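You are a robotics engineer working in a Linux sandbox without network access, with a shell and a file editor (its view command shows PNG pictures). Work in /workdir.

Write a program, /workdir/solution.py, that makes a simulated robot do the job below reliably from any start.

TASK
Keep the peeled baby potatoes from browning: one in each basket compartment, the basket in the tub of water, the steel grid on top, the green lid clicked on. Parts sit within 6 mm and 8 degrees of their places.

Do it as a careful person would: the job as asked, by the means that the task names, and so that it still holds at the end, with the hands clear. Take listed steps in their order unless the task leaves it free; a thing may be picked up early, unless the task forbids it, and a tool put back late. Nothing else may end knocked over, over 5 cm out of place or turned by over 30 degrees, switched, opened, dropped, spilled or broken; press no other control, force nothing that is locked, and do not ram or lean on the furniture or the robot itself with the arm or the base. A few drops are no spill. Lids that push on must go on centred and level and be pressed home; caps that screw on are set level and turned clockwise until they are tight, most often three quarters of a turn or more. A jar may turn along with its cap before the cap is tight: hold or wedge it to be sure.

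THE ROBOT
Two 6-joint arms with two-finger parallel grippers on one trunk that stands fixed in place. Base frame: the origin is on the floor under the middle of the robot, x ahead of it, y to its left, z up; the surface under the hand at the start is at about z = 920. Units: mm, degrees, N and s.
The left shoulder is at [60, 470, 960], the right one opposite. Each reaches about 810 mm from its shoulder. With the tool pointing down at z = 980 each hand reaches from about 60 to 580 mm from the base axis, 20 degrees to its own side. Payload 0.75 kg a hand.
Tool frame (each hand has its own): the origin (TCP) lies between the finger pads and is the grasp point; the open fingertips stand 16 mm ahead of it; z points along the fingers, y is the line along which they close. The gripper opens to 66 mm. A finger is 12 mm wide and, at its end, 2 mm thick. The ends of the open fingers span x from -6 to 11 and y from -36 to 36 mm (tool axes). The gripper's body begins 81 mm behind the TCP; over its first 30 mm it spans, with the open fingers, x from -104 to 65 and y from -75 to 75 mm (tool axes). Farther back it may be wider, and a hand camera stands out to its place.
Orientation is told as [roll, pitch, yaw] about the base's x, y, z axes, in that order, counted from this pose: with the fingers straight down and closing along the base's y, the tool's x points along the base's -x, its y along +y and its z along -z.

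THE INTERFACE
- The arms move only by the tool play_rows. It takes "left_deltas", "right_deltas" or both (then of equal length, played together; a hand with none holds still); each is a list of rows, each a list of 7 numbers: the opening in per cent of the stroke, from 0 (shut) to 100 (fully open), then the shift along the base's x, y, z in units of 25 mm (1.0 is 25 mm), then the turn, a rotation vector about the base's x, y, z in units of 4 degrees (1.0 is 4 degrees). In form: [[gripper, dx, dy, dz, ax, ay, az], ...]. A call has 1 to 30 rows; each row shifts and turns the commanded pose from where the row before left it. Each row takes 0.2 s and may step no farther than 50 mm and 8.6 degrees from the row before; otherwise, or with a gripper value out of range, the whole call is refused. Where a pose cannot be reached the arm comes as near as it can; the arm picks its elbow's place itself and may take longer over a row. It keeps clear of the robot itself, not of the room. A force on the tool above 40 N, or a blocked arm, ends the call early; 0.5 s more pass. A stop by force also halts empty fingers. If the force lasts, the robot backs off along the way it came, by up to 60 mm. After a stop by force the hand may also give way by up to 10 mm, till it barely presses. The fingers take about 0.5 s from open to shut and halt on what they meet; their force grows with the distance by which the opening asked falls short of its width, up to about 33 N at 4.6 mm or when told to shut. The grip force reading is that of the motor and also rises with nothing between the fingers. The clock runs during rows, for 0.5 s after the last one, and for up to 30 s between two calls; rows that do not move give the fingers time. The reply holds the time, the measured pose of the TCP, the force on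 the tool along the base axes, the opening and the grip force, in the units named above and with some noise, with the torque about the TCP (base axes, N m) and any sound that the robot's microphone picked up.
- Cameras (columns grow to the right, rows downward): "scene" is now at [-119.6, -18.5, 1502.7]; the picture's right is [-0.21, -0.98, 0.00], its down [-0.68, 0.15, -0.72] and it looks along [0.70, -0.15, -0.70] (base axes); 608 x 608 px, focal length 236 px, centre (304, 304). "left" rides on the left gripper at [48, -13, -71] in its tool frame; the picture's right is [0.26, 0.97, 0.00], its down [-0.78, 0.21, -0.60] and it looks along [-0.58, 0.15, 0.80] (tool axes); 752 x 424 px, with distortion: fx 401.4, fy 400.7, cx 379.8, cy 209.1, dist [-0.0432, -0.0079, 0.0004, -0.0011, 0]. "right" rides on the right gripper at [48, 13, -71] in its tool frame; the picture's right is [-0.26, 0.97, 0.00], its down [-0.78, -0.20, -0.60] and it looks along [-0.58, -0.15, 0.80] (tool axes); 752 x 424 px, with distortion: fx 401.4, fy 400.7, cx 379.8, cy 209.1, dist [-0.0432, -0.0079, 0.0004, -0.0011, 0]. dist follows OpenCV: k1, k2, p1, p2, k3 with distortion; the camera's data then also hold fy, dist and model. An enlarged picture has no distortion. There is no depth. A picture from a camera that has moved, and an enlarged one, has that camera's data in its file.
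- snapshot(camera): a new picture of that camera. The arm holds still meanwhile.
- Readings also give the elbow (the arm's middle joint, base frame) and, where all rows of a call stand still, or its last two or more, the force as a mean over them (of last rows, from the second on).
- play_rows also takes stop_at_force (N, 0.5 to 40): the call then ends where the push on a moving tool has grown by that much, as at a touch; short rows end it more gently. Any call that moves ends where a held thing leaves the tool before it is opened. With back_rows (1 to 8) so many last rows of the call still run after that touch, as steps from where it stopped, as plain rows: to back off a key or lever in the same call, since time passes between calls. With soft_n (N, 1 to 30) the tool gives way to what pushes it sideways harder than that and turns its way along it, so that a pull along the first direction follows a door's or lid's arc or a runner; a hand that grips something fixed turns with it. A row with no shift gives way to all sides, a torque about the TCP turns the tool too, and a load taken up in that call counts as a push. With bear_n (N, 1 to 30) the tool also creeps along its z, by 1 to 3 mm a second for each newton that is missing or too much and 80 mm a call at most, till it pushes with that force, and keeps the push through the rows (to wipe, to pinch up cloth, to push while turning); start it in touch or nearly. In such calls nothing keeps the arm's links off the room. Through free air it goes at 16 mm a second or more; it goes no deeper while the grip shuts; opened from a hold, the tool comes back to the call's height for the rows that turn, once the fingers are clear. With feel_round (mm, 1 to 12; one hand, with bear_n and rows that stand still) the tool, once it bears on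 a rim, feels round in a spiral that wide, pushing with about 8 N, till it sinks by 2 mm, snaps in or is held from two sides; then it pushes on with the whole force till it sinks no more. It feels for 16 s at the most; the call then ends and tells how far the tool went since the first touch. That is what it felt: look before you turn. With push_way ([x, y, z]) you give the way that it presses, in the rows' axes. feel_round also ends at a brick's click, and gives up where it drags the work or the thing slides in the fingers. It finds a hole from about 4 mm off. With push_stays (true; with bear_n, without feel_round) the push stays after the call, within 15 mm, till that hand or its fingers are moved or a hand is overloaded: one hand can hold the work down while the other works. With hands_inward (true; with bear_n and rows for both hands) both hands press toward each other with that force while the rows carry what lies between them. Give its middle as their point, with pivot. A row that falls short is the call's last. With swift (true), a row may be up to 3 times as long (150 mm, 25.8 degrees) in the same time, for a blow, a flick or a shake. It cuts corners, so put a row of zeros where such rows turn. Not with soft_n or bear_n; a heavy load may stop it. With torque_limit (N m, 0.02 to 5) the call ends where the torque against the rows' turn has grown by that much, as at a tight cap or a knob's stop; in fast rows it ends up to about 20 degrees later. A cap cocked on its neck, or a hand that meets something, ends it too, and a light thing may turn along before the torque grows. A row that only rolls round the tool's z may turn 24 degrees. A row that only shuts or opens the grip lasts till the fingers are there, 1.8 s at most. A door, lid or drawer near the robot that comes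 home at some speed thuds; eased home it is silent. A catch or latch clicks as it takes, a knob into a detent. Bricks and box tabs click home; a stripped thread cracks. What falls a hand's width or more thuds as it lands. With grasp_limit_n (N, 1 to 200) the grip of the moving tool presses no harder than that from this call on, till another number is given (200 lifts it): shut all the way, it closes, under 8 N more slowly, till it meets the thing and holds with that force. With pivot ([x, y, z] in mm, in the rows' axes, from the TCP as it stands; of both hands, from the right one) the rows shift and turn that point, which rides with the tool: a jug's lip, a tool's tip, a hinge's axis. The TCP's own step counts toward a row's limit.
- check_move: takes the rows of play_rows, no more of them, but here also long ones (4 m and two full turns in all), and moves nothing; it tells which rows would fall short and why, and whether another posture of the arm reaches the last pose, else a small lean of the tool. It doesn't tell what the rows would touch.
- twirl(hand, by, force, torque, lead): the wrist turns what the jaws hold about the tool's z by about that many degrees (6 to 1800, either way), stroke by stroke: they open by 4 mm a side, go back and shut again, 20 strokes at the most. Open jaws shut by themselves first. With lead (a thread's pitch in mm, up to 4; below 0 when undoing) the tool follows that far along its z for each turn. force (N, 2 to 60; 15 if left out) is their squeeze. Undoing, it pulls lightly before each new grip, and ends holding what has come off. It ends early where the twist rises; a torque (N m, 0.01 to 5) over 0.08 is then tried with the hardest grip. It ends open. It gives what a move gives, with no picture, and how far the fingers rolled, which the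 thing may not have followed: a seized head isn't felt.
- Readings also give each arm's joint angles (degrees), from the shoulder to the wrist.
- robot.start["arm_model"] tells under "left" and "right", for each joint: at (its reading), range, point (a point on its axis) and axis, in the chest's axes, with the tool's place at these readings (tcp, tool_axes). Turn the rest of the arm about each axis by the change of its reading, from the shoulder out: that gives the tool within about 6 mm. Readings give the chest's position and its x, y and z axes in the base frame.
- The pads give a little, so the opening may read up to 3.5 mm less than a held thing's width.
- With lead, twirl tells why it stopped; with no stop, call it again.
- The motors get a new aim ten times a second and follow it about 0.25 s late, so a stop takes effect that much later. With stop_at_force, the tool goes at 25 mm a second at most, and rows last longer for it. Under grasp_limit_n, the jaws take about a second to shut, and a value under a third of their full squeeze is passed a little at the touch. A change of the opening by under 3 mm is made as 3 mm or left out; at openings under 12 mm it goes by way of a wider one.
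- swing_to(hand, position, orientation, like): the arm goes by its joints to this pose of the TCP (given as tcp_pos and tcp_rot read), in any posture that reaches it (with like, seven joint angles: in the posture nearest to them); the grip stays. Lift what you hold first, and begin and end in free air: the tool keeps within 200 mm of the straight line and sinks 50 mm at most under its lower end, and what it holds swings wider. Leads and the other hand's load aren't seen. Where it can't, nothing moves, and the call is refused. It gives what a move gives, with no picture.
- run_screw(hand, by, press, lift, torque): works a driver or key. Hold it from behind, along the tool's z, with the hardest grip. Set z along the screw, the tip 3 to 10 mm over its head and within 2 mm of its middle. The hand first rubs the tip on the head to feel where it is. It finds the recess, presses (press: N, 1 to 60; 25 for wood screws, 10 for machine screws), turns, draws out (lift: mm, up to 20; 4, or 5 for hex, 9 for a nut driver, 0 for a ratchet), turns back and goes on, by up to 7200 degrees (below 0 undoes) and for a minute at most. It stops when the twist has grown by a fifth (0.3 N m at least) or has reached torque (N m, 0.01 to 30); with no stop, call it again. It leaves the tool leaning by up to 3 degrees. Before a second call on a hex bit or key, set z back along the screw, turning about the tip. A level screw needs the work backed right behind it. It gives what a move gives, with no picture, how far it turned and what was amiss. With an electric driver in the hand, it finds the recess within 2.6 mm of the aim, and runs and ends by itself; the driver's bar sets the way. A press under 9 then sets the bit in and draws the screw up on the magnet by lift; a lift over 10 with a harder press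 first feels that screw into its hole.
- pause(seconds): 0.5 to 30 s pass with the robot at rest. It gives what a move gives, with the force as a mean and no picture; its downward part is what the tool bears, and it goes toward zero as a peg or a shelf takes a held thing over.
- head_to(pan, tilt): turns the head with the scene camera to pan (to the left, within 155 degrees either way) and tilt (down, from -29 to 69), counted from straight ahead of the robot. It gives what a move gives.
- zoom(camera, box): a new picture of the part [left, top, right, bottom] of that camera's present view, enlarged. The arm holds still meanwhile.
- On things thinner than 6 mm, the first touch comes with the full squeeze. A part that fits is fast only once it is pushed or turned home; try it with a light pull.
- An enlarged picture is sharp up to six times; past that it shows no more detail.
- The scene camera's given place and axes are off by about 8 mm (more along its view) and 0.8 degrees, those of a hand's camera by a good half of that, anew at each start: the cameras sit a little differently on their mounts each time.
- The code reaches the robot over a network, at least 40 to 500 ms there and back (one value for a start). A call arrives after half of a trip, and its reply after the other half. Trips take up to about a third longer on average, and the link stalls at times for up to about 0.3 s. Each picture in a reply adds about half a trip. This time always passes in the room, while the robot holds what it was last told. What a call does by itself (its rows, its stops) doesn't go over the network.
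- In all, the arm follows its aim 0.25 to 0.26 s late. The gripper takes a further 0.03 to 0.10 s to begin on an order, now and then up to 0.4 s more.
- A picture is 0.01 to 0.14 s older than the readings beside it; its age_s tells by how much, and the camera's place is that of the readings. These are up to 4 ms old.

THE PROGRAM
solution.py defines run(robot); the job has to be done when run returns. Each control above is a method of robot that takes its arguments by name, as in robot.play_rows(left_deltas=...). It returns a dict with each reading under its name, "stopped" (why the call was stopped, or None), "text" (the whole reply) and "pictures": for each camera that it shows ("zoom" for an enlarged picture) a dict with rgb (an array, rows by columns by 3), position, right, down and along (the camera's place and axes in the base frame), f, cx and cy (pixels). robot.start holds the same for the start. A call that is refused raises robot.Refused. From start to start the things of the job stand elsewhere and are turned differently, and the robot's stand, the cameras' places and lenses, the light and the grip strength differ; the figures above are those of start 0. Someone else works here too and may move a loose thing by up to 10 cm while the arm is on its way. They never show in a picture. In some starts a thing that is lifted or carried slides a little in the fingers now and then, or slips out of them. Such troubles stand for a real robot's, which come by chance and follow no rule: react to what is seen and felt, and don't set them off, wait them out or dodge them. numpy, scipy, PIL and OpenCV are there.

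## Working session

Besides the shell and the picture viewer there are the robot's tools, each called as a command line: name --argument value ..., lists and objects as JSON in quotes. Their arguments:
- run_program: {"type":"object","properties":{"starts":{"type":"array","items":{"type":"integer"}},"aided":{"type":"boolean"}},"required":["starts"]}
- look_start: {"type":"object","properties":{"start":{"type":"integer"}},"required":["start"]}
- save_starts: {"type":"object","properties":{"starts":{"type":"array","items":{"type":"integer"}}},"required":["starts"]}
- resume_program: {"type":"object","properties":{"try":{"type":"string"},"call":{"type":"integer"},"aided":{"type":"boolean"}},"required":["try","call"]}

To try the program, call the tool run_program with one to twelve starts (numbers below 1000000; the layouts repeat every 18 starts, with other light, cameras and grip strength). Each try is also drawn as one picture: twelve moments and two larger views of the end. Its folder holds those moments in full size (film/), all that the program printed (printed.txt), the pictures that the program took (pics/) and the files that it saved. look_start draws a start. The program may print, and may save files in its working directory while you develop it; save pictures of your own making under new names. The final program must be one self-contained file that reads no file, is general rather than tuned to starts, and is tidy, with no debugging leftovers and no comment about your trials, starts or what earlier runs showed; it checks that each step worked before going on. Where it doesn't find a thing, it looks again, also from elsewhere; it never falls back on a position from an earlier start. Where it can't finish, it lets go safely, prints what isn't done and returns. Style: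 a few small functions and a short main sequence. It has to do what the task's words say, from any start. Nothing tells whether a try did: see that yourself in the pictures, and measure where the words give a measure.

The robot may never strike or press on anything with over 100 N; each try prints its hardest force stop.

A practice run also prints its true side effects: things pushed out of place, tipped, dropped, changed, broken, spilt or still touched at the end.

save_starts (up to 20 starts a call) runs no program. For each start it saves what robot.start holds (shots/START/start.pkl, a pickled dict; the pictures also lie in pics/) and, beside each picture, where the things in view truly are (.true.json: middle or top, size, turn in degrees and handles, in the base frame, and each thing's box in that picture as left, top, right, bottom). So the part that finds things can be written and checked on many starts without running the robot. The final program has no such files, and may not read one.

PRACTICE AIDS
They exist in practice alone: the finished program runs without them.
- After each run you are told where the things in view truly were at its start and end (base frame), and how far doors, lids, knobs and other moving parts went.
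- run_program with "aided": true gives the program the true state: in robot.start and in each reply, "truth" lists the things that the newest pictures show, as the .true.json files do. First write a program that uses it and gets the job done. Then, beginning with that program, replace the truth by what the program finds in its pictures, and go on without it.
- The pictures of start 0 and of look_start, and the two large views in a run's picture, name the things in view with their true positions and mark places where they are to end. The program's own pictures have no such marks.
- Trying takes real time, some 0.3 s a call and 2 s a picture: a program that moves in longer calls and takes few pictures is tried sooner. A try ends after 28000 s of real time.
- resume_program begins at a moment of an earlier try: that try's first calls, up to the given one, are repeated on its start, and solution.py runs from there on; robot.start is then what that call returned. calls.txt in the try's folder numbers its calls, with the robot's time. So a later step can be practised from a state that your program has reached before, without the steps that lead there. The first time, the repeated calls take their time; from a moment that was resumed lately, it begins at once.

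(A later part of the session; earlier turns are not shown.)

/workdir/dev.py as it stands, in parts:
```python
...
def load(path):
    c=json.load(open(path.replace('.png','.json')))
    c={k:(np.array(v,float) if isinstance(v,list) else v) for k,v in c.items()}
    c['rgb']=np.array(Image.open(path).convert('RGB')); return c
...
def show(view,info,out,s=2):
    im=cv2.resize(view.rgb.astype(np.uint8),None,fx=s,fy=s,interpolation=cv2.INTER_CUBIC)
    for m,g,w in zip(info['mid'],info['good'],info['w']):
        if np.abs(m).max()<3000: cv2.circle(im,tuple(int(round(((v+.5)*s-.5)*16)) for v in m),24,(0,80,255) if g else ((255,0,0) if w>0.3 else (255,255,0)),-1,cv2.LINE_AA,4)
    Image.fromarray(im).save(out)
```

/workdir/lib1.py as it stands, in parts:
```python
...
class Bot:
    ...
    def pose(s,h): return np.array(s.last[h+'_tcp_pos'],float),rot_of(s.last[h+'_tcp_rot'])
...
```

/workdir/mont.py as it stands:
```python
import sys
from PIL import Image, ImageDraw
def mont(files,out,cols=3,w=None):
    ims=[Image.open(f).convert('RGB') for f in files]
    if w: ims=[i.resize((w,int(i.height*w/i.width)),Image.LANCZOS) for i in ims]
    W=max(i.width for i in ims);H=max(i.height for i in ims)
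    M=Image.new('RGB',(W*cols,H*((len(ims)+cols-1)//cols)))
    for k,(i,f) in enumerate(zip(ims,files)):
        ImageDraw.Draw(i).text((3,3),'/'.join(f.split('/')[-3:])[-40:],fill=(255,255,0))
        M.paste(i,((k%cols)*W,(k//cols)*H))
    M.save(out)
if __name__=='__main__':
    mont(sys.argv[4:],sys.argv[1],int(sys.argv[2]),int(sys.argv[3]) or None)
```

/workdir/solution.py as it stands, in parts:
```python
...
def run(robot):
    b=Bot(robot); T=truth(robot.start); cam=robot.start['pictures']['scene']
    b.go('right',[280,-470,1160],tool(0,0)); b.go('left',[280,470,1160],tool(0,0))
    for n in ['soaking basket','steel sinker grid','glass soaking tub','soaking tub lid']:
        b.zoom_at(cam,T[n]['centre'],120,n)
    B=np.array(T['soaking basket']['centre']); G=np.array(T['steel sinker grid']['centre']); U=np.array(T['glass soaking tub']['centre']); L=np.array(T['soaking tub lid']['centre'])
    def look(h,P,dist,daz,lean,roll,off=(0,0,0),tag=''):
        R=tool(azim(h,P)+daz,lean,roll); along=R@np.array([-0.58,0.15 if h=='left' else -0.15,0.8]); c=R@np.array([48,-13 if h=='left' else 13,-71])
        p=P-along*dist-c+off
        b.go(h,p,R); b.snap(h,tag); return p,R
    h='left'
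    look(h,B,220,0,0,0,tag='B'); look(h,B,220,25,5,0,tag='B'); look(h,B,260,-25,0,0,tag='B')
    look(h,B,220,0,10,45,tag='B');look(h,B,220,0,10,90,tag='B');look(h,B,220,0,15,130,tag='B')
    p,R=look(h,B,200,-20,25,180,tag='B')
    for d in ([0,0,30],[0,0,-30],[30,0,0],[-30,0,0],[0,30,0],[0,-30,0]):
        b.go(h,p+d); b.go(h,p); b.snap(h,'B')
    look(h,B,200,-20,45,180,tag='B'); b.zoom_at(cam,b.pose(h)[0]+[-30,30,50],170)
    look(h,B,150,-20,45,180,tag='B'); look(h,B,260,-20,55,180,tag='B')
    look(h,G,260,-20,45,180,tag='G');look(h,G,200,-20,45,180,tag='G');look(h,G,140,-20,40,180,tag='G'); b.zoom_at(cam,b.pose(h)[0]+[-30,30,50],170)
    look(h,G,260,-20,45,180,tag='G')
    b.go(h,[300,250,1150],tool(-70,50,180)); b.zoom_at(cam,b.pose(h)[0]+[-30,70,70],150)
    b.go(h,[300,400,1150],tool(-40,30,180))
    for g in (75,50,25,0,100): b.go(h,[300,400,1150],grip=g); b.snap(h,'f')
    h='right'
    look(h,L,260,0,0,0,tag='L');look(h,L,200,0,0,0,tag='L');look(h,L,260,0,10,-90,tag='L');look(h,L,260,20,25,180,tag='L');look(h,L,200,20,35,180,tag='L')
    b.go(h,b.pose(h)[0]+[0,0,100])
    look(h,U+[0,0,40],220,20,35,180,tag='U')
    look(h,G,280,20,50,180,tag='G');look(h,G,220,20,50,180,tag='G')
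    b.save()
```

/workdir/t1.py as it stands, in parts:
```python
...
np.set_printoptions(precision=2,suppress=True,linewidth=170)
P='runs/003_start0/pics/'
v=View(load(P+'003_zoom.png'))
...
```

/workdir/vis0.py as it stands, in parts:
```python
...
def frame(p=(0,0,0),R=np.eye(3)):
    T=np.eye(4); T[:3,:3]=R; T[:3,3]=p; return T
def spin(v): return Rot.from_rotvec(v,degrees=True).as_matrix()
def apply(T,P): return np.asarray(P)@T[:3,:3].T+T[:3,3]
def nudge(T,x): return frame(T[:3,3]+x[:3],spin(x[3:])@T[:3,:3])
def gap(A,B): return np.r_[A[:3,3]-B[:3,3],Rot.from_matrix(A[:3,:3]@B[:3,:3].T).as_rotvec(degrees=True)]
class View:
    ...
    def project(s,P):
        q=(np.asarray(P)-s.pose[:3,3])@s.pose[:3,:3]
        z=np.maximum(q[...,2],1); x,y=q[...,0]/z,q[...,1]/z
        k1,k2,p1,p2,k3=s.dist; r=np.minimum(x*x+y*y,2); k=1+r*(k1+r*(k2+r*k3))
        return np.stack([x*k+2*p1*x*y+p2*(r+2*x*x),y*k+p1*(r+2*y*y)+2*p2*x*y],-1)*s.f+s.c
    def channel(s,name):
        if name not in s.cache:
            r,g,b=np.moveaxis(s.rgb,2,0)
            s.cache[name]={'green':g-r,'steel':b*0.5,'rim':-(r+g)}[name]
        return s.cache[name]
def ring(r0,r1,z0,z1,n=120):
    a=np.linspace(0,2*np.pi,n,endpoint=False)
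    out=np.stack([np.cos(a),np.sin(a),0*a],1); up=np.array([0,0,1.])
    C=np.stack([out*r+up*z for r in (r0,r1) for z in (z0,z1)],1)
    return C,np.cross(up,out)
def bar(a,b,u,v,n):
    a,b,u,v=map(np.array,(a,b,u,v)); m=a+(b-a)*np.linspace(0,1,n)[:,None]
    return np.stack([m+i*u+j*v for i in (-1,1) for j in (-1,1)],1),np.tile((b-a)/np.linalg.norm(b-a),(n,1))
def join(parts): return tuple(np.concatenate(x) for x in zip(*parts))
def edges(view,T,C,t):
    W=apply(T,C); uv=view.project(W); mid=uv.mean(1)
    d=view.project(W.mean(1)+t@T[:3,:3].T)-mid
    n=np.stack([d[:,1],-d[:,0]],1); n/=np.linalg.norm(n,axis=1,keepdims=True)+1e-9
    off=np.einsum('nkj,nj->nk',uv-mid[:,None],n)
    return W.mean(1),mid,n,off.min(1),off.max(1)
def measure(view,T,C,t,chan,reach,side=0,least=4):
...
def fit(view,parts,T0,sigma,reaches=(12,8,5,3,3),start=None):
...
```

```bash
cd /workdir; head -22 runs/005_start11/printed.txt | sed 's/w 66.1//' | cut -c1-400; echo; cat runs/005_start7/printed.txt | sed 's/w 66.1//' | cut -c1-300 | sed -n '3,32p'; python3 -c "
import pickle
L=pickle.load(open('runs/005_start7/log.pkl','rb'))
for k,(tag,r) in enumerate(L):
    t=r.get('truth'); 
    if k in(0,3): print(type(t), r.keys())
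    for x in (t['things'] if isinstance(t,dict) else t or []):
        if 'grid' in x['name']: print(k,x['centre'],end=';')
"
```

```text
go r [ 280. -470. 1160.] err [ 2.7 -0.9  0.8] [ 0.4  0.2 -0. ] F [2.8, 0.2, 2.3]  None [-0.6, -22.3, 0.0, 92.8, 0.5, 109.9, -0.5] 2.4
go l [ 280.  470. 1160.] err [ 3.7  0.1 -0.1] [ 0.1 -0.2  0. ] F [3.2, 0.5, 2.9]  None [0.0, -22.5, 0.0, 93.1, -0.1, 109.3, -0.1] 3.3
go l [ 444.2  158.5 1068. ] err [-2.   0.7 -4.3] [0.3 0.4 0.3] F [-5.4, 4.7, -3.0]  None [39.1, 30.6, 0.0, 44.8, 0.1, 105.1, 2.6] 7.5
go l [ 429.3  125.4 1060.7] err [ -0.8  -2.7 -15.1] [ 1.2  1.3 -0.2] F [6.7, -7.8, 2.7]  None [44.3, 30.3, 0.0, 48.9, -2.6, 98.3, 31.9] 9.2
go l [ 448.4  205.2 1100. ] err [  1.5  -1.6 -13.1] [0.8 1.5 0.1] F [-0.3, -0.5, -3.5]  None [34.3, 27.5, 0.0, 45.5, 0.1, 108.7, -27.3] 11.7
go l [ 430.   106.2 1059.1] err [-2.2  0.2 -2.3] [ 0.8 -0.   0.1] F [-0.4, 0.8, 0.7]  None [45.5, 27.1, 0.0, 52.6, -2.1, 91.0, 53.5] 14.7
go l [ 473.6   62.3 1069.9] err [-16.1  15.   -6.6] [  2.9  -1.7 -15. ] F [-2.8, 2.7, -1.1]  None [45.4, 46.7, 0.0, 15.9, -2.3, 107.8, 82.5] 16.6
go l [ 520.9   66.3 1081.6] err [-62.2  11.3 -23.2] [ 12.7  -2.4 -50.7] F [-2.6, 2.6, 0.9]  None [45.3, 46.9, 0.0, 16.5, -2.1, 107.5, 85.8] 17.7
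go l [ 547.4  116.3 1072.4] err [-56.3  11.6 -28.7] [ 12.  -12.1 -48.7] F [7.9, -5.3, 2.1]  None [34.7, 27.8, 0.0, 55.7, 10.6, 79.3, 105.5] 19.8
go l [ 547.4  116.3 1102.4] err [-60.   13.2 -20.5] [ 11.6 -12.9 -48.5] F [-0.9, 0.6, -1.2]  None [34.7, 27.8, 0.0, 48.6, 10.7, 85.6, 106.8] 21.3
go l [ 547.4  116.3 1072.4] err [-56.7  11.3 -32.1] [ 11.9 -11.6 -48.5] F [8.2, -6.9, 1.5]  None [34.7, 28.0, 0.0, 55.9, 10.7, 79.3, 105.8] 22.1
go l [ 547.4  116.3 1042.4] err [-57.9  12.2 -30.6] [ 11.8 -11.9 -48.6] F [7.3, -5.0, 2.1]  None [34.7, 27.1, 0.0, 63.1, 11.0, 73.0, 104.5] 23.2
go l [ 547.4  116.3 1072.4] err [-60.4  12.9 -30.4] [ 11.6 -11.9 -48.6] F [-1.9, 1.0, -2.6]  None [34.7, 26.8, 0.0, 57.8, 11.0, 78.4, 105.5] 24.1
go l [ 577.4  116.3 1072.4] err [-62.1  14.7 -21. ] [ 11.7 -12.9 -48.3] F [-5.9, 4.4, -3.1]  None [32.8, 32.6, 0.0, 46.3, 11.2, 83.3, 104.7] 25.2
go l [ 547.4  116.3 1072.4] err [-59.7  11.1 -30.4] [ 11.6 -12.  -48.9] F [6.1, -4.7, 1.8]  None [34.8, 27.2, 0.0, 57.1, 11.1, 78.8, 105.4] 26.1
go l [ 517.4  116.3 1072.4] err [-57.9  11.1 -28.3] [ 11.7 -12.1 -48.8] F [5.6, -4.7, 1.8]  None [36.8, 21.7, 0.0, 65.5, 10.5, 75.5, 106.8] 27.1
go l [ 547.4  116.3 1072.4] err [-60.2  15.8 -21.2] [ 11.7 -13.  -48.1] F [-5.8, 4.2, -2.8]  None [34.5, 25.7, 0.0, 57.8, 10.7, 78.4, 105.6] 28.0
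go l [ 547.4  146.3 1072.4] err [-56.   12.6 -30.2] [ 11.8 -11.9 -48.3] F [7.3, -4.0, 2.1]  None [31.5, 23.7, 0.0, 62.6, 11.8, 77.3, 102.3] 29.1
go l [ 547.4  116.3 1072.4] err [-63.3  12.5 -19.9] [ 11.3 -13.  -48.7] F [-5.0, 3.4, -3.0]  None [34.8, 25.6, 0.0, 57.8, 11.1, 78.5, 105.4] 29.9
go l [ 547.4   86.3 1072.4] err [-62.3  13.1 -21.3] [ 11.4 -13.1 -48.7] F [-6.7, 4.0, -2.9]  None [37.6, 30.5, 0.0, 50.0, 10.1, 80.9, 108.6] 31.0
go l [ 547.4  116.3 1072.4] err [-55.9  13.6 -32.3] [ 11.9 -11.8 -48.3] F [8.3, -5.6, 1.0]  None [34.4, 27.7, 0.0, 56.6, 10.7, 78.8, 105.6] 31.9
go l [ 526.1  148.7 1074. ] err [-58.3  11.6 -28.4] [ 20.4 -25.  -40. ] F [5.4, -3.2, 0.6]  None [29.5, 8.6, 0.0, 90.7, 27.3, 48.9, 88.0] 33.4

go l [ 413.5  280.1 1068. ] err [-5.3  1.3 -0.1] [-0.3  1.2  0.5] F [-3.4, 2.1, -1.0]  None [28.1, 7.8, 0.0, 78.6, 0.8, 94.6, 3.1] 11.6
go l [ 405.4  244.6 1060.7] err [-0.2 -0.3 -1.2] [-0.1  1.  -0. ] F [4.7, -3.0, 1.2]  None [34.2, 8.0, 0.0, 80.1, -2.1, 88.6, 33.7] 13.8
go l [ 408.4  326.6 1100. ] err [-0.4 -0.3 -7.7] [-0.1  2.2  0.2] F [-0.2, -0.8, -2.5]  None [21.9, 5.1, 0.0, 77.6, 0.9, 99.4, -28.2] 16.8
go l [ 409.8  226.  1059.1] err [-2.3  2.8  4. ] [-0.5 -0.1 -0. ] F [-0.2, -1.0, 2.4]  None [35.4, 5.4, 0.0, 83.3, -1.4, 81.0, 55.0] 20.3
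go l [ 461.2  191.5 1069.9] err [-3.6  2.6 -2.3] [ 0.6 -0.1 -0. ] F [-4.5, 4.4, -3.1]  None [35.7, 18.9, 0.0, 63.4, -2.3, 88.1, 100.1] 23.2
go l [ 506.8  204.6 1081.6] err [-2.7  1.1 -3.6] [1.3 0.3 0.1] F [-5.5, 3.9, -2.9]  None [31.8, 23.7, 0.0, 54.6, -2.6, 87.8, 136.1] 25.8
go l [ 523.   258.8 1072.4] err [  0.6   2.6 -10.5] [2.  1.8 0.3] F [6.8, -2.5, 2.3]  None [20.7, 15.7, 0.0, 71.7, 9.4, 72.3, 154.3] 28.1
go l [ 523.   258.8 1102.4] err [ -2.1   2.5 -11.1] [1.6 1.8 0.4] F [-1.1, 0.8, -2.5]  None [20.7, 15.6, 0.0, 66.3, 9.5, 77.5, 155.3] 29.6
go l [ 523.   258.8 1072.4] err [ -1.    2.9 -11.9] [1.8 2.  0.6] F [7.1, -2.0, 0.6]  None [20.7, 15.3, 0.0, 72.4, 9.5, 72.0, 154.6] 30.7
go l [ 523.   258.8 1042.4] err [-3.2  3.1 -9.7] [1.8 1.8 0.7] F [6.3, -3.1, 1.6]  None [20.8, 14.9, 0.0, 78.4, 9.8, 66.3, 153.7] 32.2
go l [ 523.   258.8 1072.4] err [ -3.9   2.2 -12.8] [1.6 1.9 0.4] F [0.1, -0.4, -2.5]  None [20.9, 14.8, 0.0, 73.4, 9.7, 71.4, 154.4] 33.3
go l [ 553.   258.8 1072.4] err [-7.7  4.4 -4.1] [1.5 0.9 0.7] F [-5.6, 1.2, -2.3]  None [19.6, 19.4, 0.0, 65.1, 9.8, 74.3, 153.8] 34.9
go l [ 523.   258.8 1072.4] err [ -1.8   3.1 -10.8] [1.6 1.8 0.4] F [6.2, -2.8, 1.9]  None [20.6, 15.1, 0.0, 72.7, 9.8, 71.7, 154.2] 36.1
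go l [ 493.   258.8 1072.4] err [-1.7  4.2 -6.4] [1.6 1.7 0.3] F [4.8, -1.6, 2.3]  None [22.0, 9.1, 0.0, 80.2, 9.4, 69.8, 155.3] 37.7
go l [ 523.   258.8 1072.4] err [-5.7  3.4 -1.6] [1.5 0.9 0.6] F [-4.8, 1.8, -2.9]  None [20.9, 13.7, 0.0, 73.1, 9.4, 71.8, 154.7] 38.7
go l [ 523.   288.8 1072.4] err [ 0.2  1.8 -8.3] [1.6 1.6 0.7] F [7.1, -3.0, 1.0]  None [17.0, 13.3, 0.0, 74.7, 10.9, 71.9, 150.8] 40.3
go l [ 523.   258.8 1072.4] err [-5.6  2.1 -0.3] [1.2 0.9 0.3] F [-5.0, 2.4, -3.3]  None [20.9, 13.8, 0.0, 72.7, 9.8, 72.1, 154.4] 41.3
go l [ 523.   228.8 1072.4] err [-7.3  1.  -0.5] [1.3 1.  0.2] F [-5.4, 1.5, -2.9]  None [24.8, 16.1, 0.0, 69.4, 8.2, 72.4, 158.6] 42.8
go l [ 523.   258.8 1072.4] err [-1.4  1.7 -8.1] [1.8 1.8 0.6] F [7.9, -2.6, 2.4]  None [20.9, 15.3, 0.0, 71.7, 9.3, 72.4, 154.9] 43.9
go l [ 495.7  286.5 1074. ] err [-0.8  0.3 -4.3] [1.7 1.7 0.3] F [5.1, -1.3, 1.4]  None [14.5, -1.1, 0.0, 99.6, 28.3, 46.7, 136.2] 45.8
go l [ 495.8  275.7 1025.2] err [-1.4  2.1  6.3] [1.1 0.6 0.5] F [0.1, -0.4, 1.8]  None [15.9, 0.3, 0.0, 106.0, 32.5, 38.2, 131.4] 48.2
go l [ 475.1  320.2 1125.8] err [-0.6  2.5 -7.3] [1.4 1.9 0.6] F [1.1, -0.3, -2.1]  None [6.6, -10.2, 0.0, 105.3, 42.1, 47.6, 123.4] 50.3
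go l [ 511.   122.8 1103.6] err [-3.3  3.6 -1.6] [1.4 0.8 0.5] F [-4.4, 3.3, -2.1]  None [30.5, 16.3, 0.0, 70.7, 24.4, 56.1, 143.1] 53.1
go l [ 507.6  110.2 1045. ] err [-0.3  6.3  1. ] [1.3 0.4 0.6] F [-0.8, 0.7, 2.4]  None [31.7, 17.5, 0.0, 79.7, 27.1, 46.0, 138.7] 54.9
go l [506.5  93.7 986.7] err [-1.3  4.   0.8] [1.2 0.8 0.6] F [-1.7, 1.8, 1.3]  None [34.5, 23.3, 0.0, 79.8, 23.2, 43.5, 142.1] 57.1
go l [ 511.   122.8 1103.6] err [  1.4  -2.4 -18.5] [2.4 2.  0.5] F [0.9, -0.4, -2.7]  None [31.0, 18.7, 0.0, 69.6, 23.8, 56.2, 143.7] 60.2
go l [ 300.  250. 1150.] err [-0.6 -0.9  2.3] [1.4 0.3 0.8] F [2.4, -1.6, 2.6]  None [23.6, -29.4, 0.0, 112.9, 36.8, 63.3, 127.3] 63.3
go l [ 300.  400. 1150.] err [-3.9  0.2 -0.2] [0.6 0.9 0.3] F [-0.5, 0.0, -1.8]  None [2.8, -35.4, 0.0, 108.8, 17.1, 83.1, 144.5] 65.8
go l [ 300.  400. 1150.] err [-3.8  1.6  0.5] [1.2 0.9 0.5] F [-0.2, 0.0, -0.6] w 50.1 None [2.9, -35.4, 0.0, 108.6, 16.5, 83.3, 144.7] 67.1
go l [ 300.  400. 1150.] err [-3.8  1.6  0.7] [1.2 0.9 0.4] F [0.1, -1.1, -0.7] w 33.0 None [2.9, -35.4, 0.0, 108.6, 16.5, 83.3, 144.7] 69.0
<class 'list'> dict_keys(['stopped', 'text', 'clock', 'left_tcp_pos', 'left_tcp_rot', 'left_wrist_force', 'left_ft_torque', 'left_width', 'left_gripper_force', 'left_joint angles', 'left_elbow', 'right_tcp_pos', 'right_tcp_rot', 'right_wrist_force', 'right_ft_torque', 'right_width', 'right_gripper_force', 'right_joint angles', 'right_elbow', 'chest position', 'chest axes', 'head pan, tilt', 'truth', 'pictures', 'arm_model'])
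0 [500.0, 89.0, 934.0];1 [500.0, 89.0, 934.0];2 [500.0, 89.0, 934.0];<class 'list'> dict_keys(['stopped', 'text', '8.22 times; it has an f, cx and cy of its own', 'truth', 'pictures'])
3 [500.0, 89.0, 934.0];4 [500.0, 89.0, 934.0];5 [500.0, 89.0, 934.0];6 [500.0, 89.0, 934.0];7 [500.0, 89.0, 934.0];8 [500.0, 89.0, 934.0];9 [500.0, 89.0, 934.0];10 [500.0, 89.0, 934.0];11 [500.0, 89.0, 934.0];12 [500.0, 89.0, 934.0];13 [500.0, 89.0, 934.0];14 [500.0, 89.0, 934.0];15 [500.0, 89.0, 934.0];16 [500.0, 89.0, 934.0];17 [500.0, 89.0, 934.0];18 [500.0, 89.0, 934.0];19 [500.0, 89.0, 934.0];20 [500.0, 89.0, 934.0];21 [500.0, 89.0, 934.0];22 [500.0, 89.0, 934.0];23 [500.0, 89.0, 934.0];24 [500.0, 89.0, 934.0];25 [500.0, 89.0, 934.0];26 [500.0, 89.0, 934.0];27 [500.0, 89.0, 934.0];28 [500.0, 89.0, 934.0];29 [500.0, 89.0, 934.0];30 [500.0, 89.0, 934.0];31 [500.0, 89.0, 934.0];32 [500.0, 89.0, 934.0];33 [500.0, 89.0, 934.0];34 [500.0, 89.0, 934.0];35 [500.0, 89.0, 934.0];36 [500.0, 89.0, 934.0];37 [500.0, 89.0, 934.0];38 [500.0, 89.0, 934.0];39 [500.0, 89.0, 934.0];40 [500.0, 89.0, 934.0];41 [500.0, 89.0, 934.0];42 [500.0, 89.0, 934.0];43 [500.0, 89.0, 934.0];44 [500.0, 89.0, 934.0];45 [500.0, 89.0, 934.0];46 [500.0, 89.0, 934.0];47 [500.0, 89.0, 934.0];48 [500.0, 89.0, 934.0];49 [500.0, 89.0, 934.0];50 [528.0, 105.0, 934.0];51 [553.0, 120.0, 934.0];52 [553.0, 120.0, 934.0];53 [553.0, 120.0, 934.0];54 [553.0, 120.0, 934.0];55 [553.0, 120.0, 934.0];56 [553.0, 120.0, 934.0];57 [553.0, 120.0, 934.0];58 [553.0, 120.0, 934.0];59 [553.0, 120.0, 934.0];60 [553.0, 120.0, 934.0];61 [553.0, 120.0, 934.0];62 [553.0, 120.0, 934.0];63 [553.0, 120.0, 934.0];64 [553.0, 120.0, 934.0];65 [553.0, 120.0, 934.0];66 [553.0, 120.0, 934.0];67 [553.0, 120.0, 934.0];68 [553.0, 120.0, 934.0];69 [553.0, 120.0, 934.0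];70 [553.0, 120.0, 934.0];71 [553.0, 120.0, 934.0];72 [553.0, 120.0, 934.0];73 [553.0, 120.0, 934.0];74 [553.0, 120.0, 934.0];75 [553.0, 120.0, 934.0];76 [553.0, 120.0, 934.0];77 [553.0, 120.0, 934.0];78 [553.0, 120.0, 934.0];79 [553.0, 120.0, 934.0];80 [553.0, 120.0, 934.0];81 [553.0, 120.0, 934.0];82 [553.0, 120.0, 934.0];83 [553.0, 120.0, 934.0];84 [553.0, 120.0, 934.0];
```

```bash
cd /workdir; P=runs/005_start7/pics; ls $P | grep png | tr '\n' ' '; python3 mont.py tmp/a.png 4 480 $(ls $P/*left.png $P/*right.png | grep -v 000_ | sed -n '1p;4p;5p;7p;14,40p'); python3 mont.py tmp/b.png 3 0 $(ls $P/*zoom.png | tail -3)
```

```text
000_left.png 000_right.png 000_scene.png 004_zoom.png 005_zoom.png 006_zoom.png 007_zoom.png 009_left.png 012_left.png 014_left.png 017_left.png 020_left.png 022_left.png 024_left.png 028_left.png 031_left.png 035_left.png 039_left.png 042_left.png 046_left.png 048_left.png 049_zoom.png 051_left.png 054_left.png 056_left.png 058_left.png 061_left.png 062_zoom.png 064_left.png 067_zoom.png 071_left.png 073_left.png 075_left.png 078_left.png 080_left.png 083_right.png 085_right.png 088_right.png 090_right.png 093_right.png 096_right.png 099_right.png 101_right.png 
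```

View /workdir/tmp/a.png

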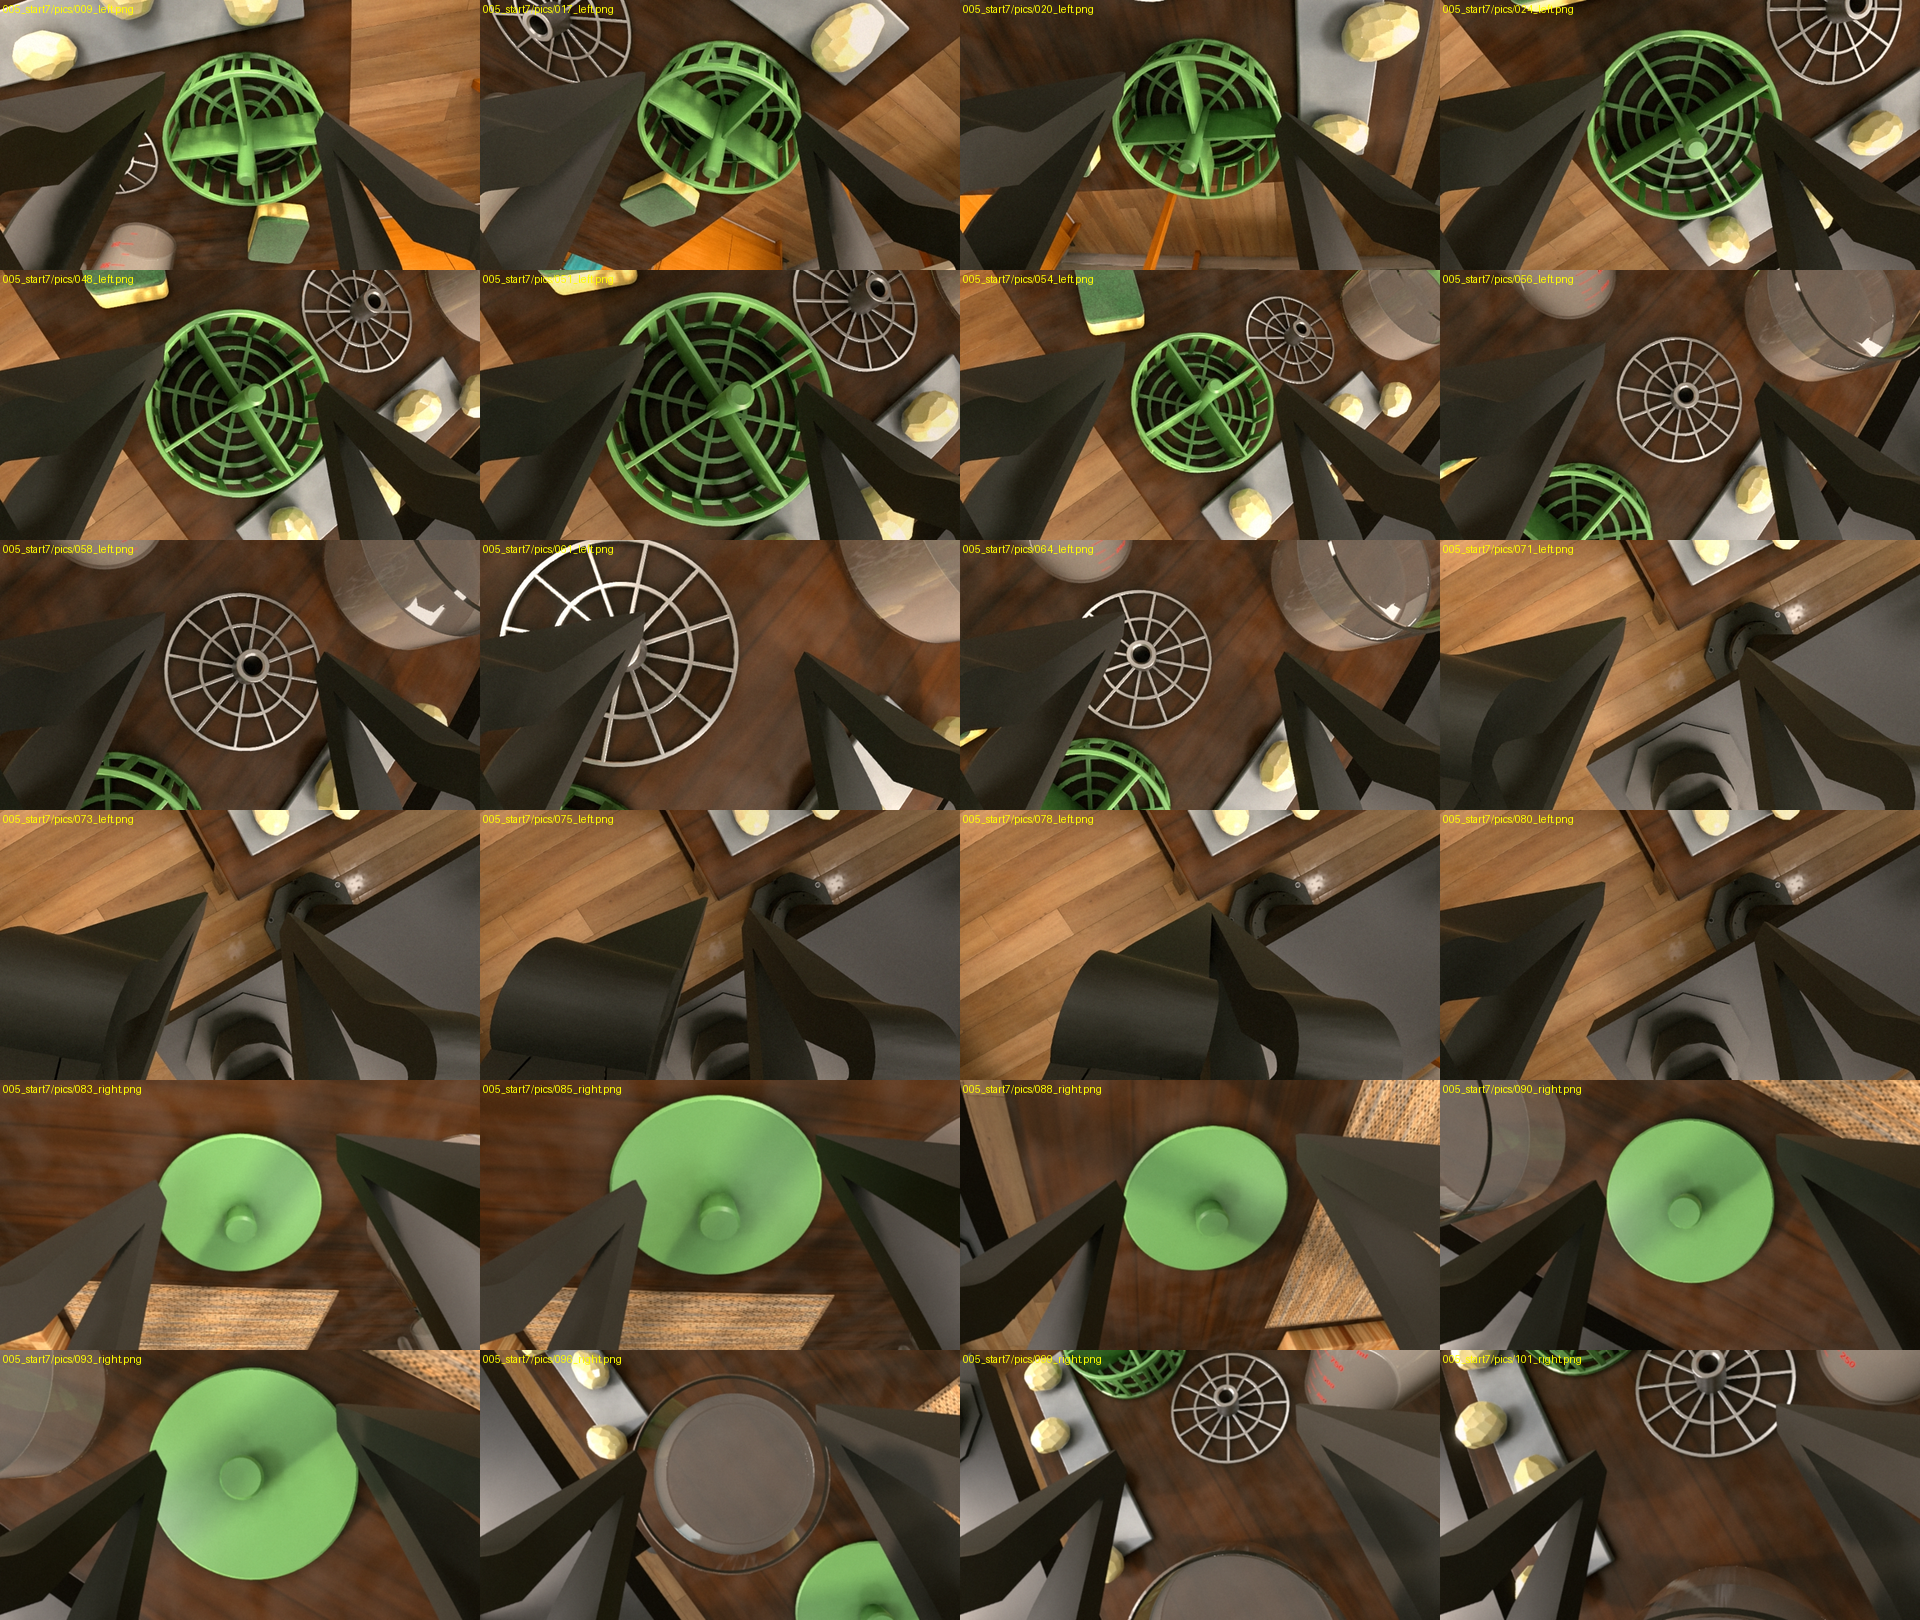

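View /workdir/tmp/b.png

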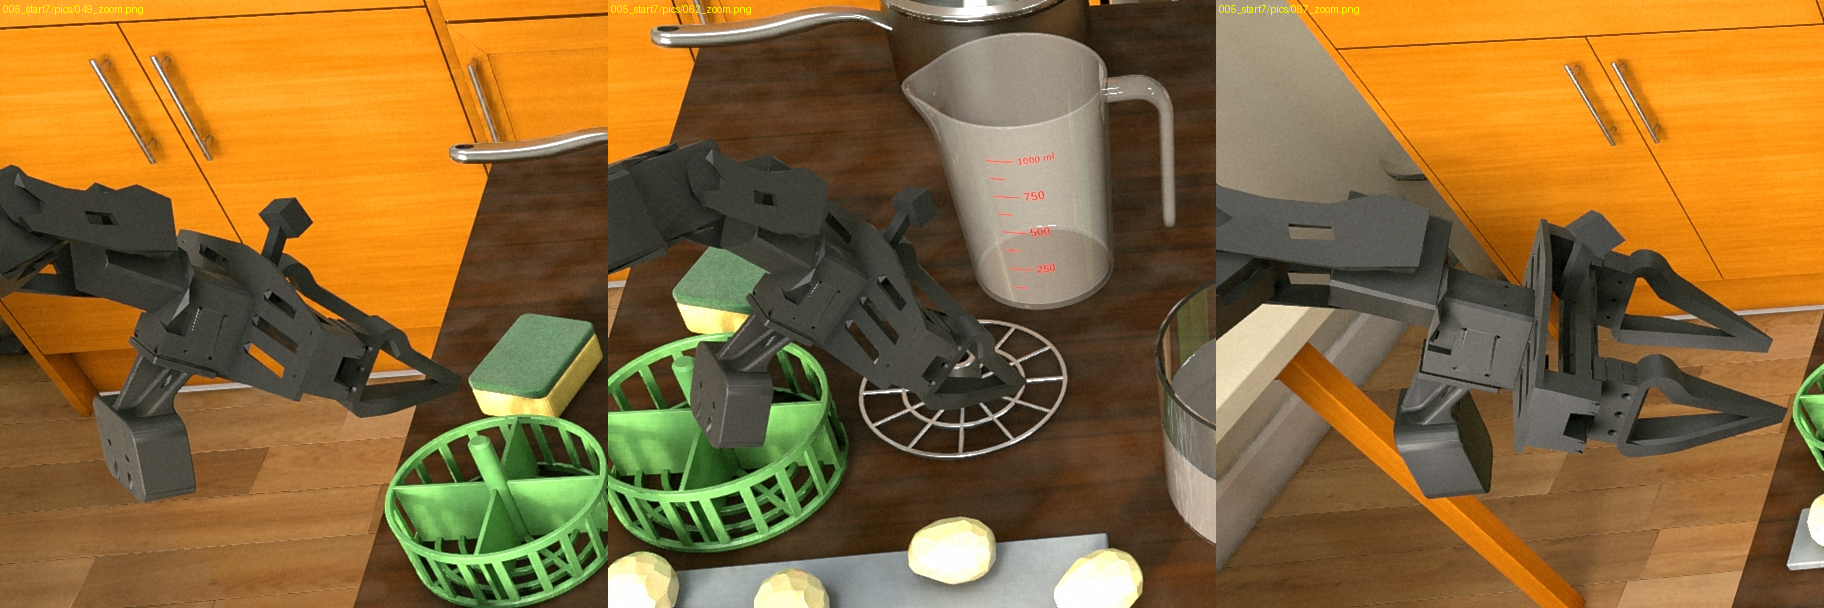

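```bash
cd /workdir; cat > t2.py <<'EOF'
from dev import *; from vis0 import *
import vis0
np.set_printoptions(precision=2,suppress=True,linewidth=170)
L=pickle.load(open('runs/005_start7/log.pkl','rb'))
def ch(s,name):
    if name not in s.cache:
        r,g,b=np.moveaxis(s.rgb,2,0)
        s.cache[name]={'green':g-r,'steel':b*0.5,'rim':-(r+g),'lit':g*0.5}[name]
    return s.cache[name]
View.channel=ch
def basket(g,sides=(0,)):
    r0,z0,z1,b0,b1,bz,dz,dw=g[:8]
    P=[]
    for sd in sides:
        P+=[(*ring(r0,73,z0,z1),'green',sd),(*ring(b0,b1,0,bz),'green',sd)]
        for r in g[8:11]: P+=[(*ring(r-g[11],r+g[11],0,g[12],60),'green',sd)]
        P+=[(*join([bar(d*12+[0,0,dz],d*66+[0,0,dz],np.cross(d,[0,0,dw]),[0,0,0],16) for d in np.array([[1.,0,0],[0,1,0],[-1,0,0],[0,-1,0]])]),'lit',sd)]
    P+=[(*ring(5,5,86,86,20),'lit',-1)]
    return P
def grid(g,sides=(0,)):
    P=[]
    for sd in sides:
        P+=[(*ring(g[0],69,0,g[1]),'steel',sd),(*ring(g[2],g[3],0,g[1],60),'steel',sd),(*ring(g[4],g[5],28,28,30),'steel',sd)]
    return P
def coarse(v,parts,T,R=60):
    C,t,chn,sd=parts[0]; uv=v.project(apply(T,C.mean(1)))
    im=v.channel(chn); im=cv2.GaussianBlur(im,(0,0),3)-cv2.GaussianBlur(im,(0,0),9)
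    best=None
    for k in (0.94,0.97,1,1.03,1.06):
        c=uv.mean(0); u=(uv-c)*k+c
        d=np.stack(np.meshgrid(np.arange(-R,R+1,3),np.arange(-R,R+1,3)),-1).reshape(-1,1,2)
        q=(u+d).astype(np.float32); s=np.clip(cv2.remap(im,q[...,0],q[...,1],cv2.INTER_LINEAR),-8,8).mean(1)
        j=s.argmax()
        if best is None or s[j]>best[0]: best=(s[j],k,d[j,0])
    _,k,d=best; c=apply(T,C.mean((0,1))); q=(c-v.pose[:3,3])@v.pose[:3,:3]; q[:2]+=d/v.f*q[2]; q/=k
    return frame(T[:3,3]+apply(v.pose,q)-c,T[:3,:3])
def calib(model,g,views,fix=()):
    Ts=[]
    for v,T0 in views:
        T,i=fit(v,model(g),T0,[20,20,20,6,6,5],(10,8,6,4,3,3),coarse(v,model(g),T0)); Ts.append(T); print(gap(T,T0),round(i['frac'],2),round(i['rms'],2))
    for it in range(5):
        M=[]
        for (v,_),T in zip(views,Ts):
            m=[]
            for C,t,chn,sd in model(g,(-1,1)):
                _,mid,n,lo,hi=edges(v,T,C,t); P,mid,n,sh,w,ins=measure(v,T,C,t,chn,3 if it<3 else 2,sd,6)
                m.append((mid+n*((lo if sd<0 else hi)+sh)[:,None],w))
            M.append(m)
        def res(x):
            out=[(x[:len(g)]-g)*0.3]; parts=model(x[:len(g)],(-1,1))
            for k,((v,_),T,m) in enumerate(zip(views,Ts,M)):
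                y=x[len(g)+7*k:][:7]; T=nudge(T,y[:6]); out.append(y[3:]*0.3)
                for (C,t,chn,sd),(e,w) in zip(parts,m):
                    _,mid,n,lo,hi=edges(v,T,C,t); out.append(w*(((e-mid)*n).sum(1)-(lo-y[6] if sd<0 else hi+y[6])))
            return np.concatenate(out)
        r=least_squares(res,np.r_[g,np.zeros(7*len(views))],loss='cauchy',f_scale=0.4,max_nfev=8)
        Ts=[nudge(T,r.x[len(g)+7*k:][:6]) for k,T in enumerate(Ts)]; g=r.x[:len(g)]; print(g,r.cost,r.x[len(g)+6::7])
    return g,Ts
if __name__=='__main__':
    Bv=[View(r['pictures']['left']) for tag,r in L if tag=='B']; T0=frame([494,264,920],spin([0,0,-2]))
    views=[(Bv[k],T0) for k in (0,3,6,13,14)]+[(View(r['pictures']['zoom']),T0) for tag,r in L if tag=='soaking basket']
    g,Ts=calib(basket,np.array([69,43,48,69,73,4,46,1.2,22,38,54,1.5,3.]),views)
    T,i=fit(views[4][0],basket(g),Ts[4],[9]*6,(3,3)); show(views[4][0],i,'tmp/a.png')
    Gv=[View(r['pictures']['left']) for tag,r in L if tag=='G']
    T0=frame([500,89,920]);T1=frame([553,120,920])
    views=[(Gv[0],T0),(Gv[1],T0),(Gv[3],T1)]+[(View(r['pictures']['zoom']),T0) for tag,r in L if 'grid' in tag]+[(View(load('runs/003_start0/pics/'+n+'.png')),frame([464,-13,920])) for n in('016_left','004_zoom')]
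    g,Ts=calib(grid,np.array([66.5,2,39,41,9.5,13]),views)
EOF
time python3 t2.py
```

```text
[10.5   1.76 -1.14  0.39 -1.35  1.55] 0.39 0.49
[ 8.23  4.44  0.31 -0.58 -1.56  0.77] 0.36 0.51
[-3.   -0.23 -4.71  0.44 -1.6   1.49] 0.41 0.38
[-3.26 -1.36 -6.    0.68 -0.2   1.17] 0.46 0.38
[-3.57 -1.92 -6.09  0.76 -0.33  1.02] 0.42 0.4
[-7.6   4.3  -5.88 -0.04  0.55  2.07] 0.33 0.45
[68.99 43.12 48.13 68.75 72.83  3.92 47.26  1.44 22.52 38.59 54.56  0.71  2.83] 138.20960095405192 [0.12 0.08 0.02 0.1  0.06 0.28]
[69.12 43.18 48.16 68.89 72.92  3.58 48.31  1.39 22.94 39.07 55.11  1.01  2.48] 126.69081419205725 [0.27 0.21 0.18 0.21 0.25 0.32]
[69.09 43.12 48.21 68.84 72.96  3.57 48.41  1.41 23.2  39.34 55.38  1.31  2.55] 126.63908406331132 [0.2  0.13 0.11 0.13 0.16 0.16]
[69.07 43.14 48.28 68.8  72.96  3.64 48.46  1.43 23.49 39.61 55.67  1.63  2.6 ] 101.28353509372515 [0.16 0.09 0.06 0.1  0.11 0.09]
[69.03 43.14 48.32 68.75 72.95  3.73 48.49  1.46 23.87 40.   55.99  2.05  2.58] 105.5599295174771 [0.09 0.04 0.01 0.04 0.02 0.02]Traceback (most recent call last):
  File "/workdir/t2.py", line 64, in <module>
    Gv=[View(r['pictures']['left']) for tag,r in L if tag=='G']
             ~~~~~~~~~~~~~^^^^^^^^
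KeyError: 'left'

real	0m26.712s
user	0m29.070s
sys	0m0.362s
```

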